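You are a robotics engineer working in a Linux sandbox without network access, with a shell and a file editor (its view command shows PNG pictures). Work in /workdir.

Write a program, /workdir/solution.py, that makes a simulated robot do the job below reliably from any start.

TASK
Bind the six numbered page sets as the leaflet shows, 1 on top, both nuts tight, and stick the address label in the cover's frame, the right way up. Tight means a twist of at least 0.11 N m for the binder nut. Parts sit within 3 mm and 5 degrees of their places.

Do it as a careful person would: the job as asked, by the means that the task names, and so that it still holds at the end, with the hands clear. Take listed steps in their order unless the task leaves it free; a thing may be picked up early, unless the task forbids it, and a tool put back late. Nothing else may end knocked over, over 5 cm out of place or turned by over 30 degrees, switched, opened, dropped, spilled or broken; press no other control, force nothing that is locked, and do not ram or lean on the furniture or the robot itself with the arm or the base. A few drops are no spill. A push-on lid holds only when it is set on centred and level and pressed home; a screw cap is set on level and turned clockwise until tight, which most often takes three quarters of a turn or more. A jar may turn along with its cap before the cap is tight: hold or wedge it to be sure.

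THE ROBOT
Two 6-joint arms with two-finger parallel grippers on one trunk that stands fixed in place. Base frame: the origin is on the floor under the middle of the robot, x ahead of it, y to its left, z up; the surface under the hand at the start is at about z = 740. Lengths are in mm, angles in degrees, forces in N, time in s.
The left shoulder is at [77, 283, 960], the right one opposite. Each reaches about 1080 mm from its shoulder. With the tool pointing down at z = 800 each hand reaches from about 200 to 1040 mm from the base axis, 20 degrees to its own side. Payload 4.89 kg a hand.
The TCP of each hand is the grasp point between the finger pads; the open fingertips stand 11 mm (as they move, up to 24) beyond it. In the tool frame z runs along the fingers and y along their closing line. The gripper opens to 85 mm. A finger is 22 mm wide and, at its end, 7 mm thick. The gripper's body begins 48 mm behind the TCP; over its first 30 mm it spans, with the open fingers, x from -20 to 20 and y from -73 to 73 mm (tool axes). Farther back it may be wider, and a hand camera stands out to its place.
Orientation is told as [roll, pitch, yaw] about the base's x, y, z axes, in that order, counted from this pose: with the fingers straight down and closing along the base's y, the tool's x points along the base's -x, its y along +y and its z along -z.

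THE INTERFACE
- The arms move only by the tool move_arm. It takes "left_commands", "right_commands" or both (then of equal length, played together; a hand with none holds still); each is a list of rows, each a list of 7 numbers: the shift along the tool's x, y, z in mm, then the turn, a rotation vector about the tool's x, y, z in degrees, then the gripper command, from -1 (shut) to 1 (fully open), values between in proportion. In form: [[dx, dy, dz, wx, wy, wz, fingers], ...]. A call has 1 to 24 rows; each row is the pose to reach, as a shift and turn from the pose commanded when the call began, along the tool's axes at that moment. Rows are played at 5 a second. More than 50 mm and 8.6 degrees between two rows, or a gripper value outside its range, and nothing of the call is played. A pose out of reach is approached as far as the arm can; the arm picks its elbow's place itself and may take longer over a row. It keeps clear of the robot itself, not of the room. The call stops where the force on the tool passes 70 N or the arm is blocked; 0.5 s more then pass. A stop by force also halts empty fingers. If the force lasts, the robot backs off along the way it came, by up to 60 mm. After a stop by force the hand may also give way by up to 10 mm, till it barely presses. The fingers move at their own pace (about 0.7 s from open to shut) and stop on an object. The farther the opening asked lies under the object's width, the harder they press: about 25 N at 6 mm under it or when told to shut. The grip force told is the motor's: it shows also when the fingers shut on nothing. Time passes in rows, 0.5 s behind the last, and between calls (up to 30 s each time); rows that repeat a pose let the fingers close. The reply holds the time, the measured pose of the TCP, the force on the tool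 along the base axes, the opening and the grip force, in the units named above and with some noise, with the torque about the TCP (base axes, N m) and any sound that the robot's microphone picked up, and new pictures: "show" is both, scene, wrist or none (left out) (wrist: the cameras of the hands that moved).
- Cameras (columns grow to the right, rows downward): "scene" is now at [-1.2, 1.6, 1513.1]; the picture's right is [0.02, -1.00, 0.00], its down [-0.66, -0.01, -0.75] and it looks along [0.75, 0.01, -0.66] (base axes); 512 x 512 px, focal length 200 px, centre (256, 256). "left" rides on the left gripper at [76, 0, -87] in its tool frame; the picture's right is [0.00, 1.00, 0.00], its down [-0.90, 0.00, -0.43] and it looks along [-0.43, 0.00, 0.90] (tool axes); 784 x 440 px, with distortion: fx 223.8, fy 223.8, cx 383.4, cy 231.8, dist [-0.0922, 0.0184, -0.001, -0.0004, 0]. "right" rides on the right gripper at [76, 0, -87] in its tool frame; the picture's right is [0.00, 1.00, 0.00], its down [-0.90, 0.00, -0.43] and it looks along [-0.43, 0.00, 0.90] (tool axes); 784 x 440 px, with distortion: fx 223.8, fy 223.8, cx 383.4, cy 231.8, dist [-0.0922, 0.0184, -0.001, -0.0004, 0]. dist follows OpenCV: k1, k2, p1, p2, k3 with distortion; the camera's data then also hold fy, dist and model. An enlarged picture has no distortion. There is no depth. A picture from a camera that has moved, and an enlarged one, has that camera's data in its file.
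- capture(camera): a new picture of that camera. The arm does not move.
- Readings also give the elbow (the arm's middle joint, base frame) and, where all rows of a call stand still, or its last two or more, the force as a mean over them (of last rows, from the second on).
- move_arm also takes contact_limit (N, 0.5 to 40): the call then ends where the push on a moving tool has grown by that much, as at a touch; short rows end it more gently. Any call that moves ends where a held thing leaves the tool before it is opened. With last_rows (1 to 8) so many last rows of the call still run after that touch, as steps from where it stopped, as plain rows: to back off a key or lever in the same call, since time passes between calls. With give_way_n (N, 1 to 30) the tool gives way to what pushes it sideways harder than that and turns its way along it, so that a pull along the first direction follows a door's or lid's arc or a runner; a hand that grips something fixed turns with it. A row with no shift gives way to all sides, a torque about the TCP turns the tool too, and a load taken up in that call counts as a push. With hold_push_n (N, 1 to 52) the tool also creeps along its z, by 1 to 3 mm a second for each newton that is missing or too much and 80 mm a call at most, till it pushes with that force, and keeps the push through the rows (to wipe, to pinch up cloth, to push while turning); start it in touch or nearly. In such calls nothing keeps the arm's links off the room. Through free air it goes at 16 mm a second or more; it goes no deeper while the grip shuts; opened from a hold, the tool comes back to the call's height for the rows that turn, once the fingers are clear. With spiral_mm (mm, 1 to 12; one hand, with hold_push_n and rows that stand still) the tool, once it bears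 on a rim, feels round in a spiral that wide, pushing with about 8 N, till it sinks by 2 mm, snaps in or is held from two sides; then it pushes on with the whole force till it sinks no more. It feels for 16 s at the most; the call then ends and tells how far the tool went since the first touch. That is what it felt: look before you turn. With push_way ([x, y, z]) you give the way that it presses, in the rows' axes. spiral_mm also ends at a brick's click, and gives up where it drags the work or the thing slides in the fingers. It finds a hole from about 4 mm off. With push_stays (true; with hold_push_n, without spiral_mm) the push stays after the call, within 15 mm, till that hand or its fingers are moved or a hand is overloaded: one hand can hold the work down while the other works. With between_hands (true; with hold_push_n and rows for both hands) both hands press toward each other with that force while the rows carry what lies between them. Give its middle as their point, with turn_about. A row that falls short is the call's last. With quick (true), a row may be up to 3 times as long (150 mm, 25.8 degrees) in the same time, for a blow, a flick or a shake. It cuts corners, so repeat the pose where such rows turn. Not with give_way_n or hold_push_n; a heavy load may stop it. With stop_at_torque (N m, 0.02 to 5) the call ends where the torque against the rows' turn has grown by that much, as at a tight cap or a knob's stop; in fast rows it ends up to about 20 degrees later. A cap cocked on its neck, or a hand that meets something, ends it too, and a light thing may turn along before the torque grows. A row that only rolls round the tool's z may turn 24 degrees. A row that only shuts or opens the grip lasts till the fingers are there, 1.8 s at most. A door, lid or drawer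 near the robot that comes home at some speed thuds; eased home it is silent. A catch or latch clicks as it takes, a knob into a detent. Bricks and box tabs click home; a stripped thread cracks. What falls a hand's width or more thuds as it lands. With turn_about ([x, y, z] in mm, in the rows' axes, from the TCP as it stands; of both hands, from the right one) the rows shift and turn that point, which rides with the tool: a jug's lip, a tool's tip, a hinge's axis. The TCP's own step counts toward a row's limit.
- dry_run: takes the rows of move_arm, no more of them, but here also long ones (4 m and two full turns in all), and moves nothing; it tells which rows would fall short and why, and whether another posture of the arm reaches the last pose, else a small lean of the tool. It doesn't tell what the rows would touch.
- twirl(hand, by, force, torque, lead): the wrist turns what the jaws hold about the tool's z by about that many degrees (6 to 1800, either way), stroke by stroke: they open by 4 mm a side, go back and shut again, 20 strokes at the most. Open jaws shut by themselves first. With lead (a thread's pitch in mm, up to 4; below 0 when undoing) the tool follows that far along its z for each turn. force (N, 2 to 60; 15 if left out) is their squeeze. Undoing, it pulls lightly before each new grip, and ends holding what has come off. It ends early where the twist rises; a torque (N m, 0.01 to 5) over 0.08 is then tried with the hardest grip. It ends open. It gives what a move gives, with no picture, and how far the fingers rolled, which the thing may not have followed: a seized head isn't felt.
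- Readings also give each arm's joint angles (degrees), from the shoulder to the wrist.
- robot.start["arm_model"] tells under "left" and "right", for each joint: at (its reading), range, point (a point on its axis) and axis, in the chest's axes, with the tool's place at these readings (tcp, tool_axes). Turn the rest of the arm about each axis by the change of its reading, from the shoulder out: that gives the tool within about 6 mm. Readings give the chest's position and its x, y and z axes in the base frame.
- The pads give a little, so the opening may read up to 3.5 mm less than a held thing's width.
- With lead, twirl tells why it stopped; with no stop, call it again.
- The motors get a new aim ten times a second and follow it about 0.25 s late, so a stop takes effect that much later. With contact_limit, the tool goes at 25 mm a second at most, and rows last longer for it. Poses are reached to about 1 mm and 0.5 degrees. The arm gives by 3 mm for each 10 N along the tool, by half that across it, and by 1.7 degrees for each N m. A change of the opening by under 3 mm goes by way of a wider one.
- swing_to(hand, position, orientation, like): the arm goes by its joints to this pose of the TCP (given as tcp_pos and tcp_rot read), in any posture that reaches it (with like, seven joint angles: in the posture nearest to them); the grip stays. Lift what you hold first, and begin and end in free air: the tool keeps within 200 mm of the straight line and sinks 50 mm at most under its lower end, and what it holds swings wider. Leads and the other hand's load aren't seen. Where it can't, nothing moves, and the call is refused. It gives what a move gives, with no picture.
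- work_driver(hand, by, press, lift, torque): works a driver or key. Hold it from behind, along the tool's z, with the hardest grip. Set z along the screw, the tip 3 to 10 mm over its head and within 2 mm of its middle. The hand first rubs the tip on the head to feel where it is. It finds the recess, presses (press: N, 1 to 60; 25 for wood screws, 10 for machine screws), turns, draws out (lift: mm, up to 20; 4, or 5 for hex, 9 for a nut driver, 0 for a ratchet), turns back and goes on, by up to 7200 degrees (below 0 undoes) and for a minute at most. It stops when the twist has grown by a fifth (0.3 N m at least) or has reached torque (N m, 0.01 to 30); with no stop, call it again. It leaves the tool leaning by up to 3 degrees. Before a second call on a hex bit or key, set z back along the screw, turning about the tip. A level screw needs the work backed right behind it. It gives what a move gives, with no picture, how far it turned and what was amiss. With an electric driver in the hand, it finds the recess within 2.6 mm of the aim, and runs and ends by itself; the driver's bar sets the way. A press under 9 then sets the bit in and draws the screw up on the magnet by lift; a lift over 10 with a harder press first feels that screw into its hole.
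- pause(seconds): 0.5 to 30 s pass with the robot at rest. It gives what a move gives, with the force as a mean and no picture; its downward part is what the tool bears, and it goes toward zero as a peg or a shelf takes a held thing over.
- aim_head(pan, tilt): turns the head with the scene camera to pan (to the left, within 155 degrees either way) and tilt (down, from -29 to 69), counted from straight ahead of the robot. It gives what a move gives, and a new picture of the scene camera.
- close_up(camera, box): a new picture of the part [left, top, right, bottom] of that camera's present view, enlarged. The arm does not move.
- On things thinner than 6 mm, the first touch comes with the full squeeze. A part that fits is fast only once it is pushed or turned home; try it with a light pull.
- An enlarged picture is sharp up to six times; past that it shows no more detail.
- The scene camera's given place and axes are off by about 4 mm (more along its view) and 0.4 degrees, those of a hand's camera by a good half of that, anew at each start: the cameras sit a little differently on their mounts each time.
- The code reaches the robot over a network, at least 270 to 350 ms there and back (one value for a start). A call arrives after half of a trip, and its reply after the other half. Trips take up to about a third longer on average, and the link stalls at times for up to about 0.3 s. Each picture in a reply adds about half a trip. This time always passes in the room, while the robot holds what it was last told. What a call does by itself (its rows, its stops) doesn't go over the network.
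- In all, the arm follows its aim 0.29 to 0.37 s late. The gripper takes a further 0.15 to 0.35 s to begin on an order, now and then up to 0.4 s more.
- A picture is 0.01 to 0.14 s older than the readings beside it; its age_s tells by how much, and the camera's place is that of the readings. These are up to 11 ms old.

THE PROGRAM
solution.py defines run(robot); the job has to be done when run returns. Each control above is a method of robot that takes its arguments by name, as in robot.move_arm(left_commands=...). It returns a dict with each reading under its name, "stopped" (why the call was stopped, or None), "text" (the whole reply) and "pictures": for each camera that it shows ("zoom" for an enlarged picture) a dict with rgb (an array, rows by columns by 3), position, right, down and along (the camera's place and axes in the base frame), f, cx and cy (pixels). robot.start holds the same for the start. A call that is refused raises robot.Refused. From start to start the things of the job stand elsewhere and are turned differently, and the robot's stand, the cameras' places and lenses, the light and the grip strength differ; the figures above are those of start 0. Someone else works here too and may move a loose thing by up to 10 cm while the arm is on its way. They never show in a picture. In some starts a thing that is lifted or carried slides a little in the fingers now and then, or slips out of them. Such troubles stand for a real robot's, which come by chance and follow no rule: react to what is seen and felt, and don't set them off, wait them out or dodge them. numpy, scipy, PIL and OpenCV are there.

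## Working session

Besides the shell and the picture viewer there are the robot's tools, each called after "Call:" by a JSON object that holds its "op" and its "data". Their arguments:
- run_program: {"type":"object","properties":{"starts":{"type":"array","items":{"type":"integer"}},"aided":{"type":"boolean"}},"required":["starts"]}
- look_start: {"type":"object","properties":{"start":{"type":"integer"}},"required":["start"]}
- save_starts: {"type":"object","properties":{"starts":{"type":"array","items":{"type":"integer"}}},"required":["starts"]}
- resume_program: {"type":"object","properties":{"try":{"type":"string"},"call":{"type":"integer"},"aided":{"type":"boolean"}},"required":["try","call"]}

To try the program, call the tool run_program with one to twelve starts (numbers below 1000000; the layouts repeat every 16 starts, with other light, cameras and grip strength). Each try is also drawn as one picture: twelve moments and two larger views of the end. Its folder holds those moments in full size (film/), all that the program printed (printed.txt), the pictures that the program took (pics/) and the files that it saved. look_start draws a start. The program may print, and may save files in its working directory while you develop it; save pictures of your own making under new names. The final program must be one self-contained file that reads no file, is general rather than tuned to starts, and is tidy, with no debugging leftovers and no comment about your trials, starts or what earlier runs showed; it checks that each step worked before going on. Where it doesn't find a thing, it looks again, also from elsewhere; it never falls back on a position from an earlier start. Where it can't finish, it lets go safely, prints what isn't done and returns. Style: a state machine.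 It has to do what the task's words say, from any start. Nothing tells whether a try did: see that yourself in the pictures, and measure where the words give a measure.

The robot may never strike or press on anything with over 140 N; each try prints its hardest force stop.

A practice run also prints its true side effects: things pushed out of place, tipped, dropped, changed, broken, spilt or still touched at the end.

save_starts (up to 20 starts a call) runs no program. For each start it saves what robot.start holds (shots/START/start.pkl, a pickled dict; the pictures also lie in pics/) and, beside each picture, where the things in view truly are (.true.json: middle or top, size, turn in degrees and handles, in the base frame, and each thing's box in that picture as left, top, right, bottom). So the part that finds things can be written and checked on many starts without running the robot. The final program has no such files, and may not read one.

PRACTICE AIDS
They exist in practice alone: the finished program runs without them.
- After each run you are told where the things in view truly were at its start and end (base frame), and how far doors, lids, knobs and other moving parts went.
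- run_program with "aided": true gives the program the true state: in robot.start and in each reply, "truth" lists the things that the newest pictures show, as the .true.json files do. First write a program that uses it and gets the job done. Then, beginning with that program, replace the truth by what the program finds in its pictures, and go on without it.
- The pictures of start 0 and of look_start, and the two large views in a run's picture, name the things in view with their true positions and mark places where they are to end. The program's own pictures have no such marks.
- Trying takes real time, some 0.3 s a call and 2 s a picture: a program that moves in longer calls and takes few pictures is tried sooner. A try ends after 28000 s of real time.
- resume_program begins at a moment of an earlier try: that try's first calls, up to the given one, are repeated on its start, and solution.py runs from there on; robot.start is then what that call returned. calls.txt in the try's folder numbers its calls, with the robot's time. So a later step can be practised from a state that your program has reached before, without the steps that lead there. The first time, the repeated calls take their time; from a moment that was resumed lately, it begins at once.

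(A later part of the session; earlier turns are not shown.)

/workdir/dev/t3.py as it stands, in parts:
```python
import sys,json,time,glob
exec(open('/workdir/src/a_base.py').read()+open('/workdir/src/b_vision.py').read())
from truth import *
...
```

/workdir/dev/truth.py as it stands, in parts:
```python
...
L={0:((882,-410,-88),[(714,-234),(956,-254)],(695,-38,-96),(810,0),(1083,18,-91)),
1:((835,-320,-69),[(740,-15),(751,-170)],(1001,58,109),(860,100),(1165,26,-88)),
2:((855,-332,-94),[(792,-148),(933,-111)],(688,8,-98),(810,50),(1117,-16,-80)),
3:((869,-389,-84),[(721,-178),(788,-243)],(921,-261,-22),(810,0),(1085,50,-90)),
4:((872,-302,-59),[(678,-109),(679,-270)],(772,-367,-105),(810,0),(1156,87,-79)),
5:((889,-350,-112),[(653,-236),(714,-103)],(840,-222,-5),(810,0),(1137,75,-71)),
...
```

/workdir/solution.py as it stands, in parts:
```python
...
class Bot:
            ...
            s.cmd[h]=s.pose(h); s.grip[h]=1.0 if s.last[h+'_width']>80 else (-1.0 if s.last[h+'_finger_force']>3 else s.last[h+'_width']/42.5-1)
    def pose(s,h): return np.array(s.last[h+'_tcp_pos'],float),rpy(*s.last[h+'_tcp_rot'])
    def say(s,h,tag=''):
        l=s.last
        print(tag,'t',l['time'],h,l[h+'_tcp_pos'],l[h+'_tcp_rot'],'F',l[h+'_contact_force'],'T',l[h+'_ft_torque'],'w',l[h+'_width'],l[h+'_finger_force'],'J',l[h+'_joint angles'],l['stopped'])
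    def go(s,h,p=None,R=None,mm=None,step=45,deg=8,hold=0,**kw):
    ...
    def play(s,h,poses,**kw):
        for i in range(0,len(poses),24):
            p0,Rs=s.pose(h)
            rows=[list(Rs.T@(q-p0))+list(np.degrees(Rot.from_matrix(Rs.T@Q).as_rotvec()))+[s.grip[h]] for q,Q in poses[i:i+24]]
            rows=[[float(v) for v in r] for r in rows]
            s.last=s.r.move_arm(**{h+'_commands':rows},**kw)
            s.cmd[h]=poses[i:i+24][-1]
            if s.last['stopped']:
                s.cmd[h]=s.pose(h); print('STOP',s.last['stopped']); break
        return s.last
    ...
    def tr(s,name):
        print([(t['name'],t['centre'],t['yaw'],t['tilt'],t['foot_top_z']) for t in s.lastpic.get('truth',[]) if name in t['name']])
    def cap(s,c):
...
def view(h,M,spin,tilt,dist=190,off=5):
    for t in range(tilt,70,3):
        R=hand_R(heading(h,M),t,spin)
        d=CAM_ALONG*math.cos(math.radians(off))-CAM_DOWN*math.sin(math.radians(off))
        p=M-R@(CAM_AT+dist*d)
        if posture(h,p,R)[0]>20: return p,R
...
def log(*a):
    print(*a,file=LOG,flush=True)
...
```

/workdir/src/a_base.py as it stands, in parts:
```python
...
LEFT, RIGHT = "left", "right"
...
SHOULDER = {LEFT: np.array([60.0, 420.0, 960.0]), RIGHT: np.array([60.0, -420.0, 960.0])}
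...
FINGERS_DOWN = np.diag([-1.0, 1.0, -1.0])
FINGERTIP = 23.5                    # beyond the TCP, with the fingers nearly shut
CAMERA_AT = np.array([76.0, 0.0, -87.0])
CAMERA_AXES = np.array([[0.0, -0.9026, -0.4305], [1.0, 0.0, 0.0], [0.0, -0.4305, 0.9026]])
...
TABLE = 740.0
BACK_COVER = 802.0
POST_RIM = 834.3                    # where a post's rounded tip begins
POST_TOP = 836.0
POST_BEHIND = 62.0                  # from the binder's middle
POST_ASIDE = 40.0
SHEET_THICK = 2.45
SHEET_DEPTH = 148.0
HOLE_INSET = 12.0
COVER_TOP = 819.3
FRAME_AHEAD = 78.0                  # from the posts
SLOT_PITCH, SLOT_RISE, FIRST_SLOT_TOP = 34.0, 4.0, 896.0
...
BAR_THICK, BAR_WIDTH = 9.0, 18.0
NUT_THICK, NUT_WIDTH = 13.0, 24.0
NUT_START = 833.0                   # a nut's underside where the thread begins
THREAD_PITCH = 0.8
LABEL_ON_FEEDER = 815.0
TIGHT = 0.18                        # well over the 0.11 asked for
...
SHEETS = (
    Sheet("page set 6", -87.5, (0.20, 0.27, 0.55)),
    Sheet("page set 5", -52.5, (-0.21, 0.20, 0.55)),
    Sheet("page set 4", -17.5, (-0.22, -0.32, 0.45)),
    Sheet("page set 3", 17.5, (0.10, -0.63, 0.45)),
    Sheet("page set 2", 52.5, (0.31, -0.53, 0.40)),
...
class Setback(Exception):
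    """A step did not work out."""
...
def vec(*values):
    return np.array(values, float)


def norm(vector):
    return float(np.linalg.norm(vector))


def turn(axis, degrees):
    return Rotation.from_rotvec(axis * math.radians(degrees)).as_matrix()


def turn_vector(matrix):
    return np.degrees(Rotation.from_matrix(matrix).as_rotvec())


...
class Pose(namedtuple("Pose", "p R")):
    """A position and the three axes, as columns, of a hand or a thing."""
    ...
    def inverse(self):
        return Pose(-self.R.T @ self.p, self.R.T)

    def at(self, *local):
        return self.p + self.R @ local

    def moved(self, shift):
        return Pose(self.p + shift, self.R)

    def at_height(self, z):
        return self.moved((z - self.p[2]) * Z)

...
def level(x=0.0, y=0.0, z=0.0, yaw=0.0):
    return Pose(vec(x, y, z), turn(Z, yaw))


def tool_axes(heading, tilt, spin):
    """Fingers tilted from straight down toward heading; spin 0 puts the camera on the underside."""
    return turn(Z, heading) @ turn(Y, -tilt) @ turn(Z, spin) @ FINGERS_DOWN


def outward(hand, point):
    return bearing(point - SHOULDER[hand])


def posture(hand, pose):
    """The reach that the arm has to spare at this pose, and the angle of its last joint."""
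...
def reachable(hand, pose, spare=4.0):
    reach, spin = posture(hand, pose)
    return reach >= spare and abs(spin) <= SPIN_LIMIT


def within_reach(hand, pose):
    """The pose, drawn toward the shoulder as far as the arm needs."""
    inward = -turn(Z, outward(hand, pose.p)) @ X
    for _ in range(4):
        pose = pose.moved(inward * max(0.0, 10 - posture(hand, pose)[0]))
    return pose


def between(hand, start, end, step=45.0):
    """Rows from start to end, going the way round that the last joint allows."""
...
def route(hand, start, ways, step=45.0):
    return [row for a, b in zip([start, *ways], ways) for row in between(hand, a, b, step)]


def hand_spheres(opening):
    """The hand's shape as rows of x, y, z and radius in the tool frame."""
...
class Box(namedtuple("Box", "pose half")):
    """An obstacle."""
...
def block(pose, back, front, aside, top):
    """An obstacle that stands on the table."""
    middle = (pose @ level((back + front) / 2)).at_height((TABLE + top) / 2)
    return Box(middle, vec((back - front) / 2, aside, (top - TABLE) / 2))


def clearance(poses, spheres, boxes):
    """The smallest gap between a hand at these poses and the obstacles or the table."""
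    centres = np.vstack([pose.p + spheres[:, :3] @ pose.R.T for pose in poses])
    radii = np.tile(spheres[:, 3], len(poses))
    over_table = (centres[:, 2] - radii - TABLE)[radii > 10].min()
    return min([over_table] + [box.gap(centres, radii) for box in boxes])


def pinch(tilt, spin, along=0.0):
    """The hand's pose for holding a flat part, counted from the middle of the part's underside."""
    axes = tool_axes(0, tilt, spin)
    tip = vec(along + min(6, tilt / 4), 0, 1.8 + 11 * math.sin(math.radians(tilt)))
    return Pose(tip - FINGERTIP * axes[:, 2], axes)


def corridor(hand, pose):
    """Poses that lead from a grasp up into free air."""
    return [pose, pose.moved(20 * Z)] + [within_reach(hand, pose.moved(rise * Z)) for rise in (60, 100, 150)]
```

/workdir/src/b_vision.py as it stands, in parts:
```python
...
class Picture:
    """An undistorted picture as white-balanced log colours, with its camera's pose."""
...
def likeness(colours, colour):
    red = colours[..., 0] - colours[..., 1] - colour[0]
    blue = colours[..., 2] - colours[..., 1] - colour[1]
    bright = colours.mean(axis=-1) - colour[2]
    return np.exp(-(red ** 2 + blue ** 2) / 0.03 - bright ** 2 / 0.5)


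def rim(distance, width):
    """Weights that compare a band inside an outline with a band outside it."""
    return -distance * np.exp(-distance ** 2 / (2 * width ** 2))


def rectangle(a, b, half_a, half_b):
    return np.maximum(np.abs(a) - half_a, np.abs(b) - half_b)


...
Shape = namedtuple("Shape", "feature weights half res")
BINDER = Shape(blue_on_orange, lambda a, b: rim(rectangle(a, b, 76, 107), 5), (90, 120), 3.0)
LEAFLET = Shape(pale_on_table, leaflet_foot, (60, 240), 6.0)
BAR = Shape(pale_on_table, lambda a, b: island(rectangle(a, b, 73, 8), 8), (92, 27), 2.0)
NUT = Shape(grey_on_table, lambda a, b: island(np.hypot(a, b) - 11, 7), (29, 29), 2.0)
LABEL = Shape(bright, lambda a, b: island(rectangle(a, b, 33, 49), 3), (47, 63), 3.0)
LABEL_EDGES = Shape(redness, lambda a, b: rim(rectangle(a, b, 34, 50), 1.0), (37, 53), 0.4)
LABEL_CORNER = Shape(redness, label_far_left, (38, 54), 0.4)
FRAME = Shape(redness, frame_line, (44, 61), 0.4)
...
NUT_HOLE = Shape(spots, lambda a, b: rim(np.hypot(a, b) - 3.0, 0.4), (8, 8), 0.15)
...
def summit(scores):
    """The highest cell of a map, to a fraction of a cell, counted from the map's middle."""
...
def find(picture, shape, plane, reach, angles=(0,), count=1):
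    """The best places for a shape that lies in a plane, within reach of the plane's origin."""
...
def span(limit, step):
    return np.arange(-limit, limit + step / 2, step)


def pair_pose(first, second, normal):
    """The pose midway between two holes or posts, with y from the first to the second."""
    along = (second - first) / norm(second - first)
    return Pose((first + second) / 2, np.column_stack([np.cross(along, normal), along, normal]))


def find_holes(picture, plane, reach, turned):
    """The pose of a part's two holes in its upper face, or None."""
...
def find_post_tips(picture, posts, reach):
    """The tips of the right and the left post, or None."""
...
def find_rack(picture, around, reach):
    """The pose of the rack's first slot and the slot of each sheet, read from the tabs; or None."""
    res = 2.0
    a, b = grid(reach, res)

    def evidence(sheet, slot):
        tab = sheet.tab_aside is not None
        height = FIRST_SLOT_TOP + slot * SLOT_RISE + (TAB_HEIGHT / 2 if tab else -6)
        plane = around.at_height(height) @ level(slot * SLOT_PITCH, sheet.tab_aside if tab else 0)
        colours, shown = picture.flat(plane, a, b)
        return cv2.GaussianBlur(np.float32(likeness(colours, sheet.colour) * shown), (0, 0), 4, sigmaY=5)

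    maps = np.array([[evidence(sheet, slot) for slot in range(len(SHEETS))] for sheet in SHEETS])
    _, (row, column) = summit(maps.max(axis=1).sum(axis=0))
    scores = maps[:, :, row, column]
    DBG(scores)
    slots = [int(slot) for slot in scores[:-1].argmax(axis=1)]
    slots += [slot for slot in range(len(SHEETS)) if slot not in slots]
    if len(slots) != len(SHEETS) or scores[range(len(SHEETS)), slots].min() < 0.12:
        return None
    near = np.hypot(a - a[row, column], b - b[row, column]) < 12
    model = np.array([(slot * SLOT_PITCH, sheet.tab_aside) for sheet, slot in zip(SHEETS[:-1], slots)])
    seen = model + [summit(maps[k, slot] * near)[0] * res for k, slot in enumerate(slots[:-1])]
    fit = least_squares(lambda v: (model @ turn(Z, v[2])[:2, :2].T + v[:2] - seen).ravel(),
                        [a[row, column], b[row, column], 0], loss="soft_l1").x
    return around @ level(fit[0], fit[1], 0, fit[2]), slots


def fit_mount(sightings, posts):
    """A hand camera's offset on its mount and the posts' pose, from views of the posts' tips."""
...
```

```bash
cd /workdir/src; python3 - <<'E'
s=open('b_vision.py').read()
s=s.replace("    DBG(scores)\n","")
s=s.replace("""        return cv2.GaussianBlur(np.float32(likeness(colours, sheet.colour) * shown), (0, 0), 4, sigmaY=5)
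""","""        match = np.float32(likeness(colours, sheet.colour) * shown)
        return cv2.GaussianBlur(match, (0, 0), 4, sigmaY=5, borderType=cv2.BORDER_CONSTANT)
""")
s=s.replace("summit(maps.max(axis=1).sum(axis=0))","summit(np.log(maps.max(axis=1) + 0.02).sum(axis=0))")
open('b_vision.py','w').write(s)
E
cat > c_rig.py <<'E'
# ---------------------------------------------------------------- arms and cameras

class Rig:
    """The robot's controls in terms of poses, with what is known to stand in the way."""

    def __init__(self, robot):
        self.robot = robot
        self.now = robot.start
        self.lens = dict(robot.start["pictures"])
        self.mount = {"scene": level(), LEFT: level(), RIGHT: level()}
        self.opening = {LEFT: 85.0, RIGHT: 85.0}
        self.obstacles = {}

    def call(self, control, **arguments):
        try:
            self.now = getattr(self.robot, control)(**arguments)
        except self.robot.Refused as refusal:
            raise Setback(f"{control} was refused: {refusal}") from refusal
        return self.now

    def pose(self, hand):
        axes = Rotation.from_euler("xyz", self.now[hand + "_tcp_rot"], degrees=True).as_matrix()
        return Pose(vec(*self.now[hand + "_tcp_pos"]), axes @ FINGERS_DOWN)

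    def width(self, hand):
        return self.now[hand + "_width"]

    def force(self, hand):
        return vec(*self.now[hand + "_contact_force"])

    def torque(self, hand, about):
        lever = (self.pose(hand).p - about) / 1000
        return vec(*self.now[hand + "_ft_torque"]) + np.cross(lever, self.force(hand))

    def play(self, hand, poses, **options):
        """Pass through poses that are a row apart. Returns why the arm stopped early, or None."""
        while poses:
            here = self.pose(hand)
            lead_in = between(hand, here, poses[0])
            if len(lead_in) > 3:
                raise Setback(f"the {hand} arm fell short")
            poses = lead_in + poses[1:]
            steps, poses = [here.inverse() @ pose for pose in poses[:24]], poses[24:]
            rows = [[float(v) for v in (*step.p, *turn_vector(step.R), self.opening[hand] / 42.5 - 1)]
                    for step in steps]
            if self.call("move_arm", **{hand + "_commands": rows}, **options)["stopped"]:
                return self.now["stopped"]
        return None

    def move(self, hand, *ways, step=45.0, rest=0):
        """Move through free air, resting for some rows at the end."""
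        stopped = self.play(hand, route(hand, self.pose(hand), ways, step) + [ways[-1]] * rest)
        if stopped:
            raise Setback(stopped)
        if norm(self.pose(hand).p - ways[-1].p) > 15:
            raise Setback(f"the {hand} arm fell short")

    def touch(self, hand, goal, limit, step=3.0):
        """Move gently toward a goal. Tells whether something was met."""
        return bool(self.play(hand, route(hand, self.pose(hand), [goal], step), contact_limit=limit))

    def settle(self, hand, goal, lever=40.0):
        """Go to a pose and correct until a point that far out along the tool is in place."""
        for _ in range(4):
            self.move(hand, goal)
            if norm(self.pose(hand).at(0, 0, lever) - goal.at(0, 0, lever)) < 0.7:
                return

    def fingers(self, hand, opening):
        self.opening[hand] = opening
        self.call("move_arm", **{hand + "_commands": [[0, 0, 0, 0, 0, 0, opening / 42.5 - 1]] * 2})
        return self.width(hand)

    def room(self, poses, opening, load=()):
        """The clearance of a hand at these poses; load holds spheres for what it carries."""
        return clearance(poses, np.vstack([hand_spheres(opening), *load]), self.obstacles.values())

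    def travel(self, hand, goal, load=()):
        """Go to a pose by the simplest way that keeps clear of the obstacles."""
        start, home = self.pose(hand), self.home(hand)

        def raised(pose, height, back=0.0):
            return within_reach(hand, pose.at_height(max(pose.p[2], height)).moved(-back * X))

        def spare(ways):
            return self.room(route(hand, start, ways, 30), self.opening[hand], load)

        choices = [[goal]] + [[raised(start, height, back), raised(goal, height, back), goal]
                              for height, back in ((930, 0), (1000, 60), (1080, 150))]
        choices.append([raised(start, 1080, 150), home, raised(goal, 1080, 150), goal])
        wanted = min(25, self.room([start, goal], self.opening[hand], load) - 2)
        ways = max(choices, key=lambda ways: min(wanted, spare(ways)))
        self.move(hand, *[within_reach(hand, row) for row in route(hand, start, ways, 40)[:-1]], goal)

    def home(self, hand):
        """Where a hand waits, out of the other's way and of the head camera's view."""
        return Pose(vec(560, SHOULDER[hand][1], 1220), tool_axes(0, 0, 0))

    def park(self, *hands):
        for hand in hands:
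            if norm(self.pose(hand).p - self.home(hand).p) > 20:
                self.travel(hand, self.home(hand))

    def viewpoint(self, hand, point, spin, distance, least_tilt=15):
        """A pose from which the hand's camera looks at a point."""
        sight = CAMERA_AXES @ vec(0, -0.087, 0.996)
        for farther, tilt in itertools.product((0, 40, 80, 160), range(least_tilt, 60, 3)):
            axes = tool_axes(outward(hand, point), tilt, spin)
            pose = Pose(point - axes @ (CAMERA_AT + (distance + farther) * sight), axes)
            if reachable(hand, pose, 15) and self.room([pose], 85) > 15:
                return pose
        return None

    def aim_head(self, pan, tilt):
        self.lens["scene"] = self.call("aim_head", pan=pan, tilt=tilt)["pictures"]["scene"]

    def look(self, camera, point, radius):
        """An enlarged picture of what lies within a radius of a point."""
        lens = self.lens[camera]
        if camera == "scene":
            eye = Pose(vec(*lens["position"]), np.column_stack([lens["right"], lens["down"], lens["along"]]))
        else:
            eye = self.pose(camera) @ Pose(CAMERA_AT, CAMERA_AXES)
        local = eye.inverse().at(*point)
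        slope = local[:2] / local[2]
        k1, k2 = (lens.get("dist") or (0, 0))[:2]
        square = min(slope @ slope, 3.0)
        middle = vec(lens["cx"], lens["cy"]) + lens["f"] * slope * (1 + k1 * square + k2 * square ** 2)
        size = vec(*lens["rgb"].shape[1::-1])
        half = size * np.clip(lens["f"] * radius / local[2] / size[1], 1 / 12, 0.498)
        middle = middle.clip(half, size - half)
        box = [int(round(v)) for v in (*(middle - half), *(middle + half))]
        return Picture(self.call("close_up", camera=camera, box=box)["pictures"]["zoom"], self.mount[camera])


E
cat > d_job.py <<'E'
# ---------------------------------------------------------------- the job

Grasp = namedtuple("Grasp", "hand grip pick place")


def other(hand):
    return LEFT if hand == RIGHT else RIGHT


def bar_spheres(grip):
    return [np.r_[grip.inverse().at(along, 0, 5), 9] for along in range(-70, 71, 20)]


class Job:
    """The state machine. Each state does one step, checks it and returns the next state."""

    def __init__(self, robot):
        self.rig = Rig(robot)
        self.posts = None           # midway between the posts' tips, x away from the robot
        self.rack = self.slots = None
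        self.label = None
        self.grasp = None           # how the bar or a nut is held
        self.held = None            # the sheet's pose in the left hand
        self.sheets_on = 0
        self.bar_on = False
        self.nuts_tight = 0
        self.label_on = False

    def run(self):
        state, setbacks = self.survey, Counter()
        while state:
            try:
                state = state()
            except Setback as setback:
                print(f"{state.__name__}: {setback}")
                key = (state.__name__, self.sheets_on, self.nuts_tight)
                setbacks[key] += 1
                state = None
        self.report()

    def report(self):
        missing = [sheet.name for sheet in SHEETS[self.sheets_on:]]
        missing += ["clamp bar"] * (not self.bar_on) + ["nut"] * (2 - self.nuts_tight)
        missing += ["label"] * (not self.label_on)
        print("Not done: " + ", ".join(missing) if missing else "The binder is bound and labelled.")

    # ------------------------------------------------------------ finding things

    def overviews(self):
        """Pictures of the table with the point each one shows: from the head, then from the hands."""
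        rig = self.rig
        rig.park(LEFT, RIGHT)
        for y in (-150, -500, 200, 500):
            point = vec(860, y, 770)
            yield rig.look("scene", point, 330), point
        middle = self.posts.p[1] if self.posts else 0.0
        for x, aside in ((960, 0), (900, -330), (700, -150), (900, 300), (700, 200), (780, -560)):
            point = vec(x, middle + aside, TABLE)
            hand = LEFT if point[1] > 0 else RIGHT
            rig.park(other(hand))
            pose = rig.viewpoint(hand, point, 165 if hand == RIGHT else -165, 400, 20)
            if pose:
                rig.opening[hand] = 85.0
                rig.travel(hand, pose)
                yield rig.look(hand, point, 260), point

    def candidates(self, shape, height, angles, least):
        """Places on the table that look like a shape, found view by view."""
        for picture, point in self.overviews():
            for hit in find(picture, shape, level(*point[:2], height), (290, 250), angles, 3):
                if hit.score > least:
                    yield hit.pose

    def survey(self):
        rig = self.rig
        for hand in (LEFT, RIGHT):
            rig.move(hand, within_reach(hand, rig.pose(hand).at_height(1160)), rig.home(hand))
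        rig.aim_head(0, 42)
        binder = next(self.candidates(BINDER, BACK_COVER, span(15, 1), 0.5), None)
        if not binder:
            raise Setback("the binder is not in sight")
        self.set_posts(binder.at_height(POST_RIM) @ level(POST_BEHIND))
        behind = (binder @ level(220)).at_height(TABLE)
        leaflet = find(rig.look("scene", behind.p, 420), LEAFLET, behind, (120, 220), span(30, 3))[0]
        if leaflet.score > 0.5:
            rig.obstacles["leaflet"] = Box(leaflet.pose @ Pose(vec(60, 0, 128), turn(Y, 20)), vec(15, 215, 145))
        for side in (1, -1):
            around = binder @ level(-100, 310 * side)
            rack = find_rack(rig.look("scene", around.at(100, 0, 80), 300), around, (130, 170))
            if rack:
                self.set_rack(*rack)
                return self.calibrate
        raise Setback("the rack's tabs are not in sight")

    def set_posts(self, posts):
        self.posts = posts
        self.rig.obstacles["cradle"] = block(posts, 30, -155, 121, 820)
        self.rig.obstacles["posts"] = block(posts, 12, -12, 54, 843)

    def set_rack(self, rack, slots):
        self.rack, self.slots = rack, slots
        full = self.sheets_on < len(SHEETS)
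        self.rig.obstacles["rack"] = block(rack, 230, -30, 108 if full else 75, 936 if full else 815)

    def calibrate(self):
        """Learn how each hand's camera sits, and with it the exact places of the posts and the rack."""
        rig = self.rig
        self.calibrate_camera(LEFT)
        middle = self.rack.at_height(915).at(3 * SLOT_PITCH, 0, 0)
        rig.travel(LEFT, Pose(middle + self.rack.R @ vec(-170, 0, 165), tool_axes(self.rack.yaw, 10, 0)))
        rack = find_rack(rig.look(LEFT, middle, 130), self.rack, (45, 45))
        if not rack or rack[1] != self.slots:
            raise Setback("the head and the hand read the tabs differently")
        self.set_rack(*rack)
        rig.park(LEFT)
        self.calibrate_camera(RIGHT)
        return self.pick_sheet

    def calibrate_camera(self, hand):
        rig = self.rig
        rig.park(other(hand))
        rig.mount[hand] = level()
        rig.opening[hand] = 85.0
        sightings = []
        for spin, distance, tilt in ((90, 165, 15), (-90, 165, 15), (-150, 240, 30)):
            rig.travel(hand, rig.viewpoint(hand, self.posts.p, spin, distance, tilt))
            picture = rig.look(hand, self.posts.p, 55 if sightings else 70)
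            tips = find_post_tips(picture, self.posts, 10 if sightings else 25)
            if not tips:
                raise Setback("the posts are not in sight")
            sightings.append((picture.camera, tips))
            self.set_posts(pair_pose(*tips, Z))
        rig.mount[hand], posts = fit_mount(sightings, self.posts)
        self.set_posts(posts)

    def remeasure_posts(self, picture):
        tips = find_post_tips(picture, self.posts, 5)
        if tips and abs(norm(tips[1] - tips[0]) - 2 * POST_ASIDE) < 1.5:
            self.set_posts(pair_pose(*tips, Z))

    # ------------------------------------------------------------ page sets and cover

    def over_posts(self, height, behind=0.0):
        """A sheet's pose with its holes at a height over the posts and its held edge raised."""
        return self.posts.at_height(height) @ Pose(behind * X, turn(Y, 10))

    def pick_sheet(self):
        rig = self.rig
        slot = self.slots[self.sheets_on]
        top = (self.rack @ level(slot * SLOT_PITCH - 2)).at_height(FIRST_SLOT_TOP + slot * SLOT_RISE)
        standing = top @ Pose((HOLE_INSET - SHEET_DEPTH) * Z, turn(Y, 90))

        def lifted(shift, lean):
            foot = standing.at(HOLE_INSET, 0, 0) + top.R @ shift
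            return Pose(foot, top.R @ turn(Y, 90 - lean)) @ level(-HOLE_INSET)

        for aslant in (0, 10, 20, 30):
            axes = turn(X, -aslant) @ tool_axes(0, 0, 90)
            pick = top @ Pose(-18.5 * Z - FINGERTIP * axes[:, 2], axes)
            if reachable(LEFT, lifted(20 * Z, 1.5) @ standing.inverse() @ pick, 8):
                break
        hovers = [top @ Pose(shift, turn(Y, -lean)) @ top.inverse() @ pick
                  for shift, lean in ((vec(-30, 0, 95), 18), (vec(0, 0, 42), 6))]
        rig.opening[LEFT] = 18.0
        rig.travel(LEFT, within_reach(LEFT, hovers[0]))
        rig.move(LEFT, hovers[1])
        if rig.touch(LEFT, pick, 8, step=15):
            raise Setback("the fingers met something over the rack")
        if not 0.9 < rig.fingers(LEFT, 0) < 4.5:
            raise Setback("no sheet is between the fingers")
        self.held = rig.pose(LEFT).inverse() @ standing
        ways = [lifted(vec(*shift), lean) for shift, lean in (
            ((0, 0, 20), 1.5), ((0, 0, 44), 4), ((6, 0, 80), 10), ((5, 0, 125), 25), ((0, 0, 185), 45))]
        ways += [self.posts.at_height(height) @ Pose(vec(x, y, 0), turn(Y, slope))
                 for x, y, height, slope in ((-175, 200, 970, 25), (-175, 60, 950, 12), (-130, 0, 875, 10))]
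        ways.append(self.over_posts(848, 10))
        rig.move(LEFT, *[within_reach(LEFT, way @ self.held.inverse()) for way in ways])
        return self.thread_sheet

    def thread_sheet(self):
        rig = self.rig
        for _ in range(4):
            face = rig.pose(LEFT) @ self.held @ level(z=SHEET_THICK / 2)
            picture = rig.look(RIGHT, face.p, 60)
            holes = find_holes(picture, face, 18, 10)
            if not holes:
                raise Setback("the sheet's holes are not in sight")
            self.held = rig.pose(LEFT).inverse() @ holes @ level(z=-SHEET_THICK / 2)
            grip = self.held.inverse()
            rig.settle(LEFT, self.over_posts(840) @ grip, lever=140)
            free = rig.torque(LEFT, rig.pose(LEFT).p)
            rig.move(LEFT, self.over_posts(830) @ grip, step=3, rest=2)
            if abs((rig.torque(LEFT, rig.pose(LEFT).p) - free) @ self.posts.R[:, 1]) < 0.15:
                break
            rig.move(LEFT, self.over_posts(848, 10) @ grip)
        else:
            raise Setback("the holes do not go over the posts")
        low = self.over_posts(BACK_COVER + self.sheets_on * SHEET_THICK + 7)
        rig.move(LEFT, low @ grip, step=4)
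        rig.fingers(LEFT, 10)
        clear = low @ level(-50) @ grip
        rig.move(LEFT, clear, step=10)
        rig.move(LEFT, Pose(clear.p + self.posts.R @ vec(-90, 60, 100), self.posts.R @ turn(Y, 15) @ self.posts.R.T @ clear.R))
        return self.check_sheet

    def check_sheet(self):
        rig = self.rig
        sheet = SHEETS[self.sheets_on]
        place = (self.posts @ level(HOLE_INSET - SHEET_DEPTH / 2)).at_height(BACK_COVER + (self.sheets_on + 1) * SHEET_THICK)
        outline = Shape(lambda colours, res: likeness(colours, (*sheet.colour[:2], sheet.colour[2] + 0.3)),
                        lambda a, b: rim(rectangle(a, b, SHEET_DEPTH / 2, 105.5), 2.5), (82, 113), 1.0)
        hit = find(rig.look(RIGHT, place.p, 125), outline, place, 15, span(6, 1))[0]
        NOTE("sheet", sheet.name, hit.score, hit.pose.p - place.p, hit.pose.yaw - place.yaw)
        self.sheets_on += 1
        if self.sheets_on < len(SHEETS):
            return self.pick_sheet
        self.set_rack(self.rack, self.slots)
        self.remeasure_posts(rig.look(RIGHT, self.posts.p, 55))
        return self.find_feeder

    # ------------------------------------------------------------ picking loose parts

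    def find_feeder(self):
        for label in self.candidates(LABEL, LABEL_ON_FEEDER, span(60, 3), 0.67):
            self.set_label(label)
            return self.pick_bar
        raise Setback("the label is not in sight")

    def set_label(self, label):
        self.label = label
        self.rig.obstacles["feeder"] = block(label, 112, -14, 62, 816)
        self.rig.obstacles["label"] = Box(label, vec(36, 52, 2))

    def choose(self, options, opening):
        """The first of the options that the arm reaches with room to spare, else the roomiest."""
        best, best_room = None, 1.0
        for hand, grip, part, places, load in options:
            pick = part @ grip
            if not all(reachable(hand, pose) for pose in corridor(hand, pick)[:2]):
                continue
            for place in places:
                if not all(reachable(hand, pose) for pose in corridor(hand, place @ grip)[:2]):
                    continue
                room = min(self.rig.room(corridor(hand, pick), opening),
                           self.rig.room(corridor(hand, pick)[2:], 20, load) + 5)
                if room > best_room:
                    best, best_room = Grasp(hand, grip, pick, place), room
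                break
            if best_room > 12:
                break
        return best

    def plan_bar(self, bar):
        seat = self.posts.at_height(COVER_TOP)
        choices = sorted(itertools.product((RIGHT, LEFT), (15, 0, 25, 35, 45), (0, -20, 20), (0, -8, 8), (180, 0), (0, 180)),
                         key=lambda c: abs(c[1] - 12) + abs(c[2]) + 3 * abs(c[3]) + 5 * (c[0] == LEFT))
        return self.choose(((hand, pinch(tilt, spin, along), bar @ level(yaw=end) @ Pose(abs(lean) / 6 * Z, turn(X, lean)),
                             [seat @ level(yaw=90), seat @ level(yaw=-90)], bar_spheres(pinch(tilt, spin, along)))
                            for hand, tilt, along, lean, spin, end in choices), 30)

    def plan_nut(self, nut):
        seat = self.next_post().at_height(NUT_START)
        choices = sorted(itertools.product((RIGHT, LEFT), (0, 10, 18, 25, 32, 40), (0, 180), span(165, 15)),
                         key=lambda c: c[1] + abs(c[3]) / 10 + c[2] / 40 + 12 * (c[0] == LEFT))
        return self.choose(((hand, pinch(tilt, spin), level(*nut.p, outward(hand, nut.p) + aside),
                             [level(*seat.p, outward(hand, seat.p) + off) for off in (0, -25, 25)], ())
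                            for hand, tilt, spin, aside in choices), 38)

    def next_post(self):
        return self.posts @ level(0, POST_ASIDE * (1 if self.nuts_tight else -1))

    def measure_bar(self, hand, bar):
        picture = self.rig.look(hand, bar.p, 75)
        rough = find(picture, BAR, bar.at_height(TABLE + 7), 30, span(24, 2))[0]
        holes = find_holes(picture, rough.pose.at_height(TABLE + BAR_THICK) @ level(yaw=-90), 14, 5)
        return holes and (holes @ level(yaw=90)).at_height(TABLE)

    def measure_nut(self, hand, nut):
        picture = self.rig.look(hand, nut.p, 45)
        rough = find(picture, NUT, nut.at_height(TABLE + NUT_THICK), 25)[0]
        hole = find(picture, NUT_HOLE, rough.pose, 6)[0]
        NOTE("nut", rough.score, hole.score, hole.pose.p)
        return hole.pose.at_height(TABLE) if rough.score > 1.3 and hole.score > 0.12 else None

    def pick_part(self, candidates, plan, measure, opening, width):
        """Find a loose part, look at it from just above, and lift it."""
        rig = self.rig
        for part in candidates:
            part = part.at_height(TABLE)
            for _ in range(4):
                grasp = plan(part)
                if not grasp:
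                    break
                hand, ways = grasp.hand, corridor(grasp.hand, grasp.pick)
                rig.park(other(hand))
                rig.opening[hand] = opening
                if norm(rig.pose(hand).p - ways[2].p) > 25 or norm(turn_vector(rig.pose(hand).R.T @ grasp.pick.R)) > 12:
                    rig.travel(hand, ways[-1])
                    rig.move(hand, *ways[-2:1:-1])
                else:
                    rig.move(hand, ways[2])
                seen = measure(hand, part)
                if not seen:
                    break
                steady, part, before = norm(seen.p - part.p) < 2.5, seen, part
                if steady:
                    pick = seen @ before.inverse() @ grasp.pick
                    rig.settle(hand, pick.moved(18 * Z), lever=FINGERTIP)
                    if rig.touch(hand, pick, 6, step=5) and rig.pose(hand).p[2] > pick.p[2] + 3:
                        raise Setback("the fingers came down on something")
                    if abs(rig.fingers(hand, 0) - width + 0.8) > 2.5:
                        raise Setback("the part is not between the fingers")
                    self.grasp = grasp._replace(pick=rig.pose(hand))
                    rig.move(hand, *corridor(hand, self.grasp.pick)[1:], step=30)
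                    return
        raise Setback("the part is not to be found or not to be reached")

    # ------------------------------------------------------------ clamp bar

    def pick_bar(self):
        self.pick_part(self.candidates(BAR, TABLE + 6, span(90, 3), 1.8), self.plan_bar, self.measure_bar, 30, BAR_WIDTH)
        return self.set_bar

    def set_bar(self):
        rig = self.rig
        hand, grip, _, seat = self.grasp
        ways = corridor(hand, (seat @ grip).moved(12 * Z))
        rig.travel(hand, ways[3], bar_spheres(grip))
        rig.move(hand, ways[2], ways[1])
        face = rig.pose(hand) @ grip.inverse() @ level(z=BAR_THICK, yaw=-90)
        holes = find_holes(rig.look(hand, face.p, 60), face, 10, 2)
        if not holes:
            raise Setback("the bar's holes are not in sight")
        slid = (holes.p - face.p) @ face.R[:, 1]
        NOTE("bar in hand", holes.p - face.p, holes.yaw - face.yaw)
        goal = seat @ level(-slid) @ grip
        rig.settle(hand, goal.moved((POST_TOP + 3 - COVER_TOP) * Z), lever=FINGERTIP)
        rig.touch(hand, goal.moved(-Z), 5)
        if rig.pose(hand).p[2] > goal.p[2] + 5:
            raise Setback("the bar does not go over the posts")
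        rig.fingers(hand, 30)
        rig.move(hand, *corridor(hand, rig.pose(hand))[1:3])
        top = self.posts.at_height(COVER_TOP + BAR_THICK)
        picture = rig.look(hand, top.p, 60)
        self.remeasure_posts(picture)
        self.bar_on = True
        return self.pick_nut

    # ------------------------------------------------------------ nuts

    def pick_nut(self):
        self.pick_part(self.candidates(NUT, TABLE + 9, (0,), 1.75), self.plan_nut, self.measure_nut, 38, NUT_WIDTH)
        return self.set_nut

    def set_nut(self):
        rig = self.rig
        hand, grip, _, seat = self.grasp
        ways = corridor(hand, seat @ grip)
        rig.travel(hand, ways[3])
        rig.move(hand, ways[2], ways[1])
        top = rig.pose(hand) @ grip.inverse() @ level(z=NUT_THICK)
        hole = find(rig.look(hand, top.p, 25), NUT_HOLE, top, 8)[0]
        slid = (hole.pose.p - top.p) @ top.R[:, 0]
        NOTE("nut in hand", hole.score, hole.pose.p - top.p)
        goal = seat @ level(-slid) @ grip
        rig.settle(hand, goal.moved(6 * Z), lever=FINGERTIP)
        rig.touch(hand, goal.moved(-4 * Z), 4, step=1.5)
        NOTE("nut sank to", rig.pose(hand).p - goal.p)
        if rig.pose(hand).p[2] > goal.p[2] + 1.8:
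            raise Setback("the nut does not go on the post")
        rig.fingers(hand, 38)
        rig.move(hand, *corridor(hand, rig.pose(hand))[1:3])
        return self.turn_nut

    def plan_strokes(self, post):
        """The hand, its grip and the headings between which it can turn the nut."""
        for tilt, hand in itertools.product((0, 8, 14, 20, 26, 32), (self.grasp.hand, other(self.grasp.hand))):
            middle, grip = outward(hand, post), pinch(tilt, 0)
            for half in (120, 90, 60):
                poses = [level(*post[:2], NUT_START, middle + aside) @ grip for aside in span(half, 15)]
                if all(reachable(hand, pose, 8) for pose in poses) and self.rig.room([pose.moved(20 * Z) for pose in poses], 38) > 8:
                    return hand, grip, middle + half, middle - half
        raise Setback("no hand can turn the nut")

    def turn_nut(self):
        rig = self.rig
        post = self.next_post().p
        hand, grip, first, last = self.plan_strokes(post)
        seated = COVER_TOP + BAR_THICK
        turned = 0.0

        def holding(heading):
            return level(*post[:2], max(seated, NUT_START - THREAD_PITCH * turned / 360), heading) @ grip

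        def heading():
            middle = (first + last) / 2
            return middle + (level(yaw=-middle) @ rig.pose(hand) @ grip.inverse()).yaw

        def arc(start, end, pitch):
            return [holding(angle) for angle in np.linspace(start, end, math.ceil(abs(end - start) / pitch) + 1)[1:]]

        def twist():
            return rig.torque(hand, post)[2]

        rig.opening[hand] = 38.0
        if hand != self.grasp.hand:
            rig.park(other(hand))
        ways = corridor(hand, holding(first))
        rig.travel(hand, ways[2])
        rig.move(hand, ways[1])
        rig.move(hand, ways[0], step=8)
        while turned < 10 * 360:
            idle = twist()
            rig.opening[hand] = 0.0
            stopped = rig.play(hand, [rig.pose(hand)] + arc(first, last, 8), stop_at_torque=0.12)
            if abs(rig.width(hand) - NUT_WIDTH + 0.8) > 3:
                raise Setback("the nut is not between the fingers")
            reached = heading()
            turned += first - reached
            NOTE("stroke", turned, twist() - idle, stopped)
            firm = 0
            while stopped and reached > last + 4 and firm < 2:
                reached -= 4
                rig.move(hand, holding(reached), rest=2)
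                NOTE("creep", reached, twist() - idle)
                firm = firm + 1 if twist() - idle > TIGHT else 0
            rig.opening[hand] = 38.0
            if firm == 2:
                rig.fingers(hand, 38)
                rig.move(hand, *corridor(hand, rig.pose(hand))[1:4])
                self.nuts_tight += 1
                return self.pick_nut if self.nuts_tight < 2 else self.peel_label
            rig.play_quick(hand, [rig.pose(hand)] + arc(reached, first, 24) + [holding(first)])
        raise Setback("the nut turns without getting tight")

    # ------------------------------------------------------------ label

    def frame(self):
        return (self.posts @ level(-FRAME_AHEAD)).at_height(COVER_TOP)

    def fingertip_pose(self, frame):
        """A function that puts the left hand's shut fingertips at a point over the frame."""
        for tilt in range(12, 45, 3):
            axes = tool_axes(outward(LEFT, frame.p), tilt, 90)
            if reachable(LEFT, Pose(frame.at(30, -42, 20) - FINGERTIP * axes[:, 2], axes), 8):
                break
        lowest = axes @ vec(0, 7 * np.sign(-axes[2, 1]), FINGERTIP)
        return lambda *point: Pose(frame.at(*point) - lowest, axes)

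    def peel_label(self):
        rig = self.rig
        rig.park(LEFT)
        rig.opening[RIGHT] = 85.0
        rig.travel(RIGHT, rig.viewpoint(RIGHT, self.label.p, 90, 210))
        picture = rig.look(RIGHT, self.label.p, 130)
        rough = find(picture, LABEL, self.label, 110, span(45, 3))[0]
        exact = find(rig.look(RIGHT, rough.pose.p, 70), LABEL_EDGES, rough.pose, 8, span(5, 0.5))[0]
        NOTE("label", rough.score, exact.score, exact.pose.p, exact.pose.yaw)
        if rough.score < 0.6 or exact.score < 0.4:
            raise Setback("the label is not where it was")
        self.set_label(exact.pose)
        axes = tool_axes(0, 72, 90)
        grip = Pose(vec(-11.3, -45, 0.3) - 30 * axes[:, 2], axes)
        pick = self.label @ grip
        standoff = self.label @ level(-45) @ grip
        rig.opening[RIGHT] = 24.0
        rig.travel(RIGHT, self.label @ level(-70, 0, 90) @ grip)
        rig.move(RIGHT, self.label @ level(-55, 0, 45) @ grip)
        again = find(rig.look(RIGHT, self.label.p, 60), LABEL, self.label, 40, span(20, 2))[0]
        NOTE("label again", again.score, again.pose.p - self.label.p, again.pose.yaw - self.label.yaw)
        rig.settle(RIGHT, standoff, lever=FINGERTIP)
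        rig.move(RIGHT, pick, step=10)
        rig.settle(RIGHT, pick, lever=FINGERTIP)
        rig.fingers(RIGHT, 0)
        pick = rig.pose(RIGHT)
        for rise in (3, 6, 12):
            rig.move(RIGHT, pick.moved(rise * Z), step=1.5)
        if rig.force(RIGHT)[2] < -4:
            raise Setback("the label does not come off")
        rig.move(RIGHT, pick.moved(70 * Z), step=10)
        self.grasp = Grasp(RIGHT, grip, pick, self.frame())
        return self.lay_label

    def lay_label(self):
        rig = self.rig
        frame, grip = self.frame(), self.grasp.grip
        tip = self.fingertip_pose(frame)
        rig.opening[LEFT] = 0.0
        rig.travel(LEFT, within_reach(LEFT, tip(0, 60, 75)))
        hit = find(rig.look(LEFT, frame.p, 65), FRAME, frame, 8, span(4, 0.5))[0]
        NOTE("frame", hit.score, hit.pose.p - frame.p, hit.pose.yaw - frame.yaw)
        frame = hit.pose
        tip = self.fingertip_pose(frame)
        aim = frame @ level(yaw=1.5)
        rig.move(RIGHT, aim @ level(-70, -60, 70) @ grip, aim @ level(0, 0, 45) @ grip)
        rig.move(RIGHT, aim @ level(0, 0, 9) @ grip, step=6)
        for _ in range(3):
            hit = find(rig.look(LEFT, frame.p, 65), LABEL_CORNER, frame.moved(1.5 * Z), 15, span(12, 0.5))[0]
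            NOTE("corner", hit.score, frame.inverse().at(*hit.pose.p), hit.pose.yaw - frame.yaw)
            break
        rig.move(LEFT, tip(0, 20, 16))
        rig.touch(LEFT, tip(0, 20, -4), 3)
        rig.play(LEFT, [rig.pose(LEFT)] * 6, hold_push_n=8, push_stays=True)
        rig.fingers(RIGHT, 5)
        held = rig.pose(RIGHT)
        rig.move(RIGHT, held @ level(z=-25), step=3)
        rig.move(RIGHT, held @ level(z=-70), (held @ level(z=-110)).moved(frame.R @ vec(0, -120, 60)))
        self.label = frame
        return self.press_label

    def press_label(self):
        rig = self.rig
        frame = self.label
        tip = self.fingertip_pose(frame)
        height = (frame.inverse().at(*rig.pose(LEFT).p) - frame.inverse().at(*tip(0, 20, 0).p))[2]
        for strokes in (((0, 0), (26, 0), (-26, 0), (-26, -20), (26, -20), (26, -39), (-26, -39), (0, -39)),
                        ((0, 0), (0, 20), (26, 20), (-26, 20), (-26, 39), (26, 39), (0, 39))):
            rows = route(LEFT, rig.pose(LEFT), [tip(a, b, height) for a, b in strokes], 7)
            for k in range(0, len(rows), 24):
                rig.play(LEFT, rows[k:k + 24], hold_push_n=8, push_stays=True)
        rig.move(LEFT, rig.pose(LEFT).moved(15 * Z), within_reach(LEFT, tip(0, 60, 75)))
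        return self.inspect

    def inspect(self):
        rig = self.rig
        picture = rig.look(LEFT, self.label.p, 70)
        frame = find(picture, FRAME, self.label, 8, span(4, 0.5))[0]
        label = find(picture, LABEL_EDGES, frame.pose.moved(0.3 * Z), 10, span(8, 0.5))[0]
        NOTE("end", frame.score, label.score, frame.pose.inverse().at(*label.pose.p), label.pose.yaw - frame.pose.yaw)
        self.label_on = True
        rig.opening[LEFT] = rig.opening[RIGHT] = 40.0
        rig.park(LEFT, RIGHT)
        return None


def run(robot):
    Job(robot).run()
E
python3 - <<'E'
s=open('c_rig.py').read()
s=s.replace('''    def move(self, hand, *ways''','''    def play_quick(self, hand, poses):
        here = self.pose(hand).inverse()
        rows = [[float(v) for v in (*step.p, *turn_vector(step.R), self.opening[hand] / 42.5 - 1)]
                for step in [here @ pose for pose in poses]]
        if self.call("move_arm", **{hand + "_commands": rows}, quick=True)["stopped"]:
            raise Setback(self.now["stopped"])

    def move(self, hand, *ways''')
open('c_rig.py','w').write(s)
E
cat > z_dev.py <<'E'


# ---- dev tail
import pickle, traceback, base64
np.set_printoptions(precision=2, suppress=True, linewidth=200)
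LOG = open('log.txt', 'w')
NCALL = [0]
def NOTE(*a):
    print('   #', *[round(v, 3) if isinstance(v, float) else v for v in a], file=LOG, flush=True)
_call = Rig.call
def call(self, control, **kw):
    r = _call(self, control, **kw)
    NCALL[0] += 1
    hs = [h for h in (LEFT, RIGHT) if h + '_commands' in kw]
    if hs:
        h = hs[0]
        print(NCALL[0], r['time'], h[0], len(kw[h + '_commands']), r[h + '_tcp_pos'], r[h + '_tcp_rot'], 'F', r[h + '_contact_force'], 'T', r[h + '_ft_torque'], 'w', r[h + '_width'],
              (r['stopped'] or '')[:110], *[l for l in r['text'].split('\n') if 'sound' in l.lower() or 'microphone' in l.lower()], file=LOG, flush=True)
    else:
        print(NCALL[0], r.get('time'), control, kw.get('camera', ''), file=LOG, flush=True)
    for t in r.get('truth', []):
        key = (t['name'], tuple(t['centre']), t['yaw'], t['tilt'])
        if key not in SEEN:
            SEEN.add(key); print('      T', *key, t['foot_top_z'], file=LOG, flush=True)
    return r
SEEN = set()
Rig.call = call
def wrap(name):
    f = getattr(Job, name)
    def g(self):
        print('==', name, 'after call', NCALL[0], file=LOG, flush=True)
        d = {k: v for k, v in self.__dict__.items() if k != 'rig'}
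        r = {k: v for k, v in self.rig.__dict__.items() if k not in ('robot', 'now', 'lens')}
        r['lens'] = {c: {k: (v if k != 'rgb' else v.shape) for k, v in l.items()} for c, l in self.rig.lens.items()}
        with np.printoptions(precision=6, threshold=99999, linewidth=99999):
            print(NCALL[0], repr((name, d, r)).replace('\n', ' '), file=open('states.txt', 'a'))
        try:
            return f(self)
        except Setback as e:
            print('!! SETBACK', name, e, file=LOG, flush=True); raise
    g.__name__ = name
    setattr(Job, name, g)
for n in STATES if 'STATES' in globals() else 'survey calibrate pick_sheet thread_sheet check_sheet find_feeder pick_bar set_bar pick_nut set_nut turn_nut peel_label lay_label press_label inspect'.split():
    if hasattr(Job, n): wrap(n)
array = np.array
RESUME = None
def run(robot):
    job = Job(robot)
    if RESUME:
        NCALL[0], (name, d, r) = RESUME
        for l in r['lens'].values(): l['rgb'] = np.zeros(l['rgb'], np.uint8)
        job.__dict__.update(d); job.rig.__dict__.update(r)
        job.survey = getattr(job, name)
    job.run()
E
cat > ../mk.sh <<'E'
#!/bin/bash
# mk.sh [run_folder call]  -> dev build, optionally resuming
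cd /workdir; cat src/a_base.py src/b_vision.py src/c_rig.py src/d_job.py src/z_dev.py > solution.py
if [ -n "$1" ]; then L=$(grep "^$2 " runs/$1/states.txt | tail -1 | cut -d' ' -f2-); echo "RESUME = ($2, $L)" >> solution.py; fi
python3 -c "import ast;ast.parse(open('/workdir/solution.py').read())"
E
chmod +x ../mk.sh; ../mk.sh; cd ../dev; cat > t4.py <<'E'
import sys,time
exec(''.join(open('/workdir/src/'+f).read() for f in('a_base.py','b_vision.py','c_rig.py','d_job.py')))
from truth import *
import pickle
np.set_printoptions(precision=0,suppress=True,linewidth=200)
class Rb: start=pickle.load(open('/workdir/shots/0/start.pkl','rb'))
def mkjob(s):
    lab,nuts,bar,B,lf=L[s]
    j=Job(Rb); j.sheets_on=7
    j.set_posts(level(B[0]+62,B[1],POST_RIM)); j.set_rack(level(B[0]-120,B[1]+290),None); j.set_label(level(lab[0],lab[1],815,lab[2]+90))
    j.rig.obstacles['leaflet']=Box(level(lf[0],lf[1],740,lf[2]+90)@level(-96)@Pose(vec(60,0,128),turn(Y,20)),vec(15,215,145))
    return j
def desc(j,g,op):
    if not g: return None
    z=g.grip.R[:,2]
    return g.hand[0],'tilt%d'%round(math.degrees(math.acos(-z[2]))),'under' if g.grip.R[2,0]<-0.01 else 'over','lean%d'%round(math.degrees(math.asin(g.pick.R[2,1]))),'off%d'%g.grip.at(0,0,23.5)[0],'room%d'%j.rig.room(corridor(g.hand,g.pick),op),'spin%d>%d'%(posture(g.hand,g.pick)[1],posture(g.hand,g.place@g.grip)[1])
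if __name__=='__main__':
  for s in range(16):
    lab,nuts,bar,B,lf=L[s]; j=mkjob(s); t=time.time()
    print(s,'bar',desc(j,j.plan_bar(level(bar[0],bar[1],740,bar[2])),30),round(time.time()-t,1))
    for k,n in enumerate(nuts):
        j.nuts_tight=k; j.grasp=j.plan_nut(level(*n,740)); h,g,a,b=j.plan_strokes(j.next_post().p)
        print('     nut',desc(j,j.grasp,38),h,round(math.degrees(math.acos(-g.R[2,2]))),round(a-b))
E
python3 t4.py
```

```text
0 bar None 3.0
     nut ('r', 'tilt0', 'over', 'lean0', 'off0', 'room18', 'spin-11>-8') right 0 240
     nut ('r', 'tilt10', 'under', 'lean0', 'off2', 'room19', 'spin-8>-8') left 0 240
1 bar None 1.1
     nut ('r', 'tilt18', 'under', 'lean0', 'off4', 'room13', 'spin5>-8') left 14 120
     nut ('l', 'tilt0', 'over', 'lean0', 'off0', 'room18', 'spin8>8') left 0 240
2 bar None 4.0
     nut ('r', 'tilt10', 'under', 'lean0', 'off2', 'room19', 'spin-10>-8') right 8 120
     nut ('r', 'tilt18', 'under', 'lean0', 'off4', 'room17', 'spin-56>-8') left 0 240
3 bar ('r', 'tilt15', 'over', 'lean0', 'off3', 'room14', 'spin-155>105') 0.0
     nut ('r', 'tilt0', 'over', 'lean0', 'off0', 'room18', 'spin-40>-8') right 0 240
     nut ('r', 'tilt10', 'under', 'lean0', 'off2', 'room19', 'spin-10>-8') left 0 240
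4 bar ('r', 'tilt15', 'over', 'lean0', 'off3', 'room20', 'spin-75>105') 0.0
     nut ('r', 'tilt0', 'over', 'lean0', 'off0', 'room15', 'spin3>-8') right 0 240
     nut ('r', 'tilt10', 'under', 'lean0', 'off2', 'room19', 'spin-12>-8') left 0 240
5 bar ('r', 'tilt15', 'over', 'lean0', 'off3', 'room20', 'spin-169>105') 0.0
     nut ('r', 'tilt0', 'over', 'lean0', 'off0', 'room18', 'spin-12>-8') right 0 240Traceback (most recent call last):
  File "/workdir/dev/t4.py", line 22, in <module>
    j.nuts_tight=k; j.grasp=j.plan_nut(level(*n,740)); h,g,a,b=j.plan_strokes(j.next_post().p)
                                                               ~~~~~~~~~~~~~~^^^^^^^^^^^^^^^^^
  File "<string>", line 975, in plan_strokes
AttributeError: 'NoneType' object has no attribute 'hand'
```

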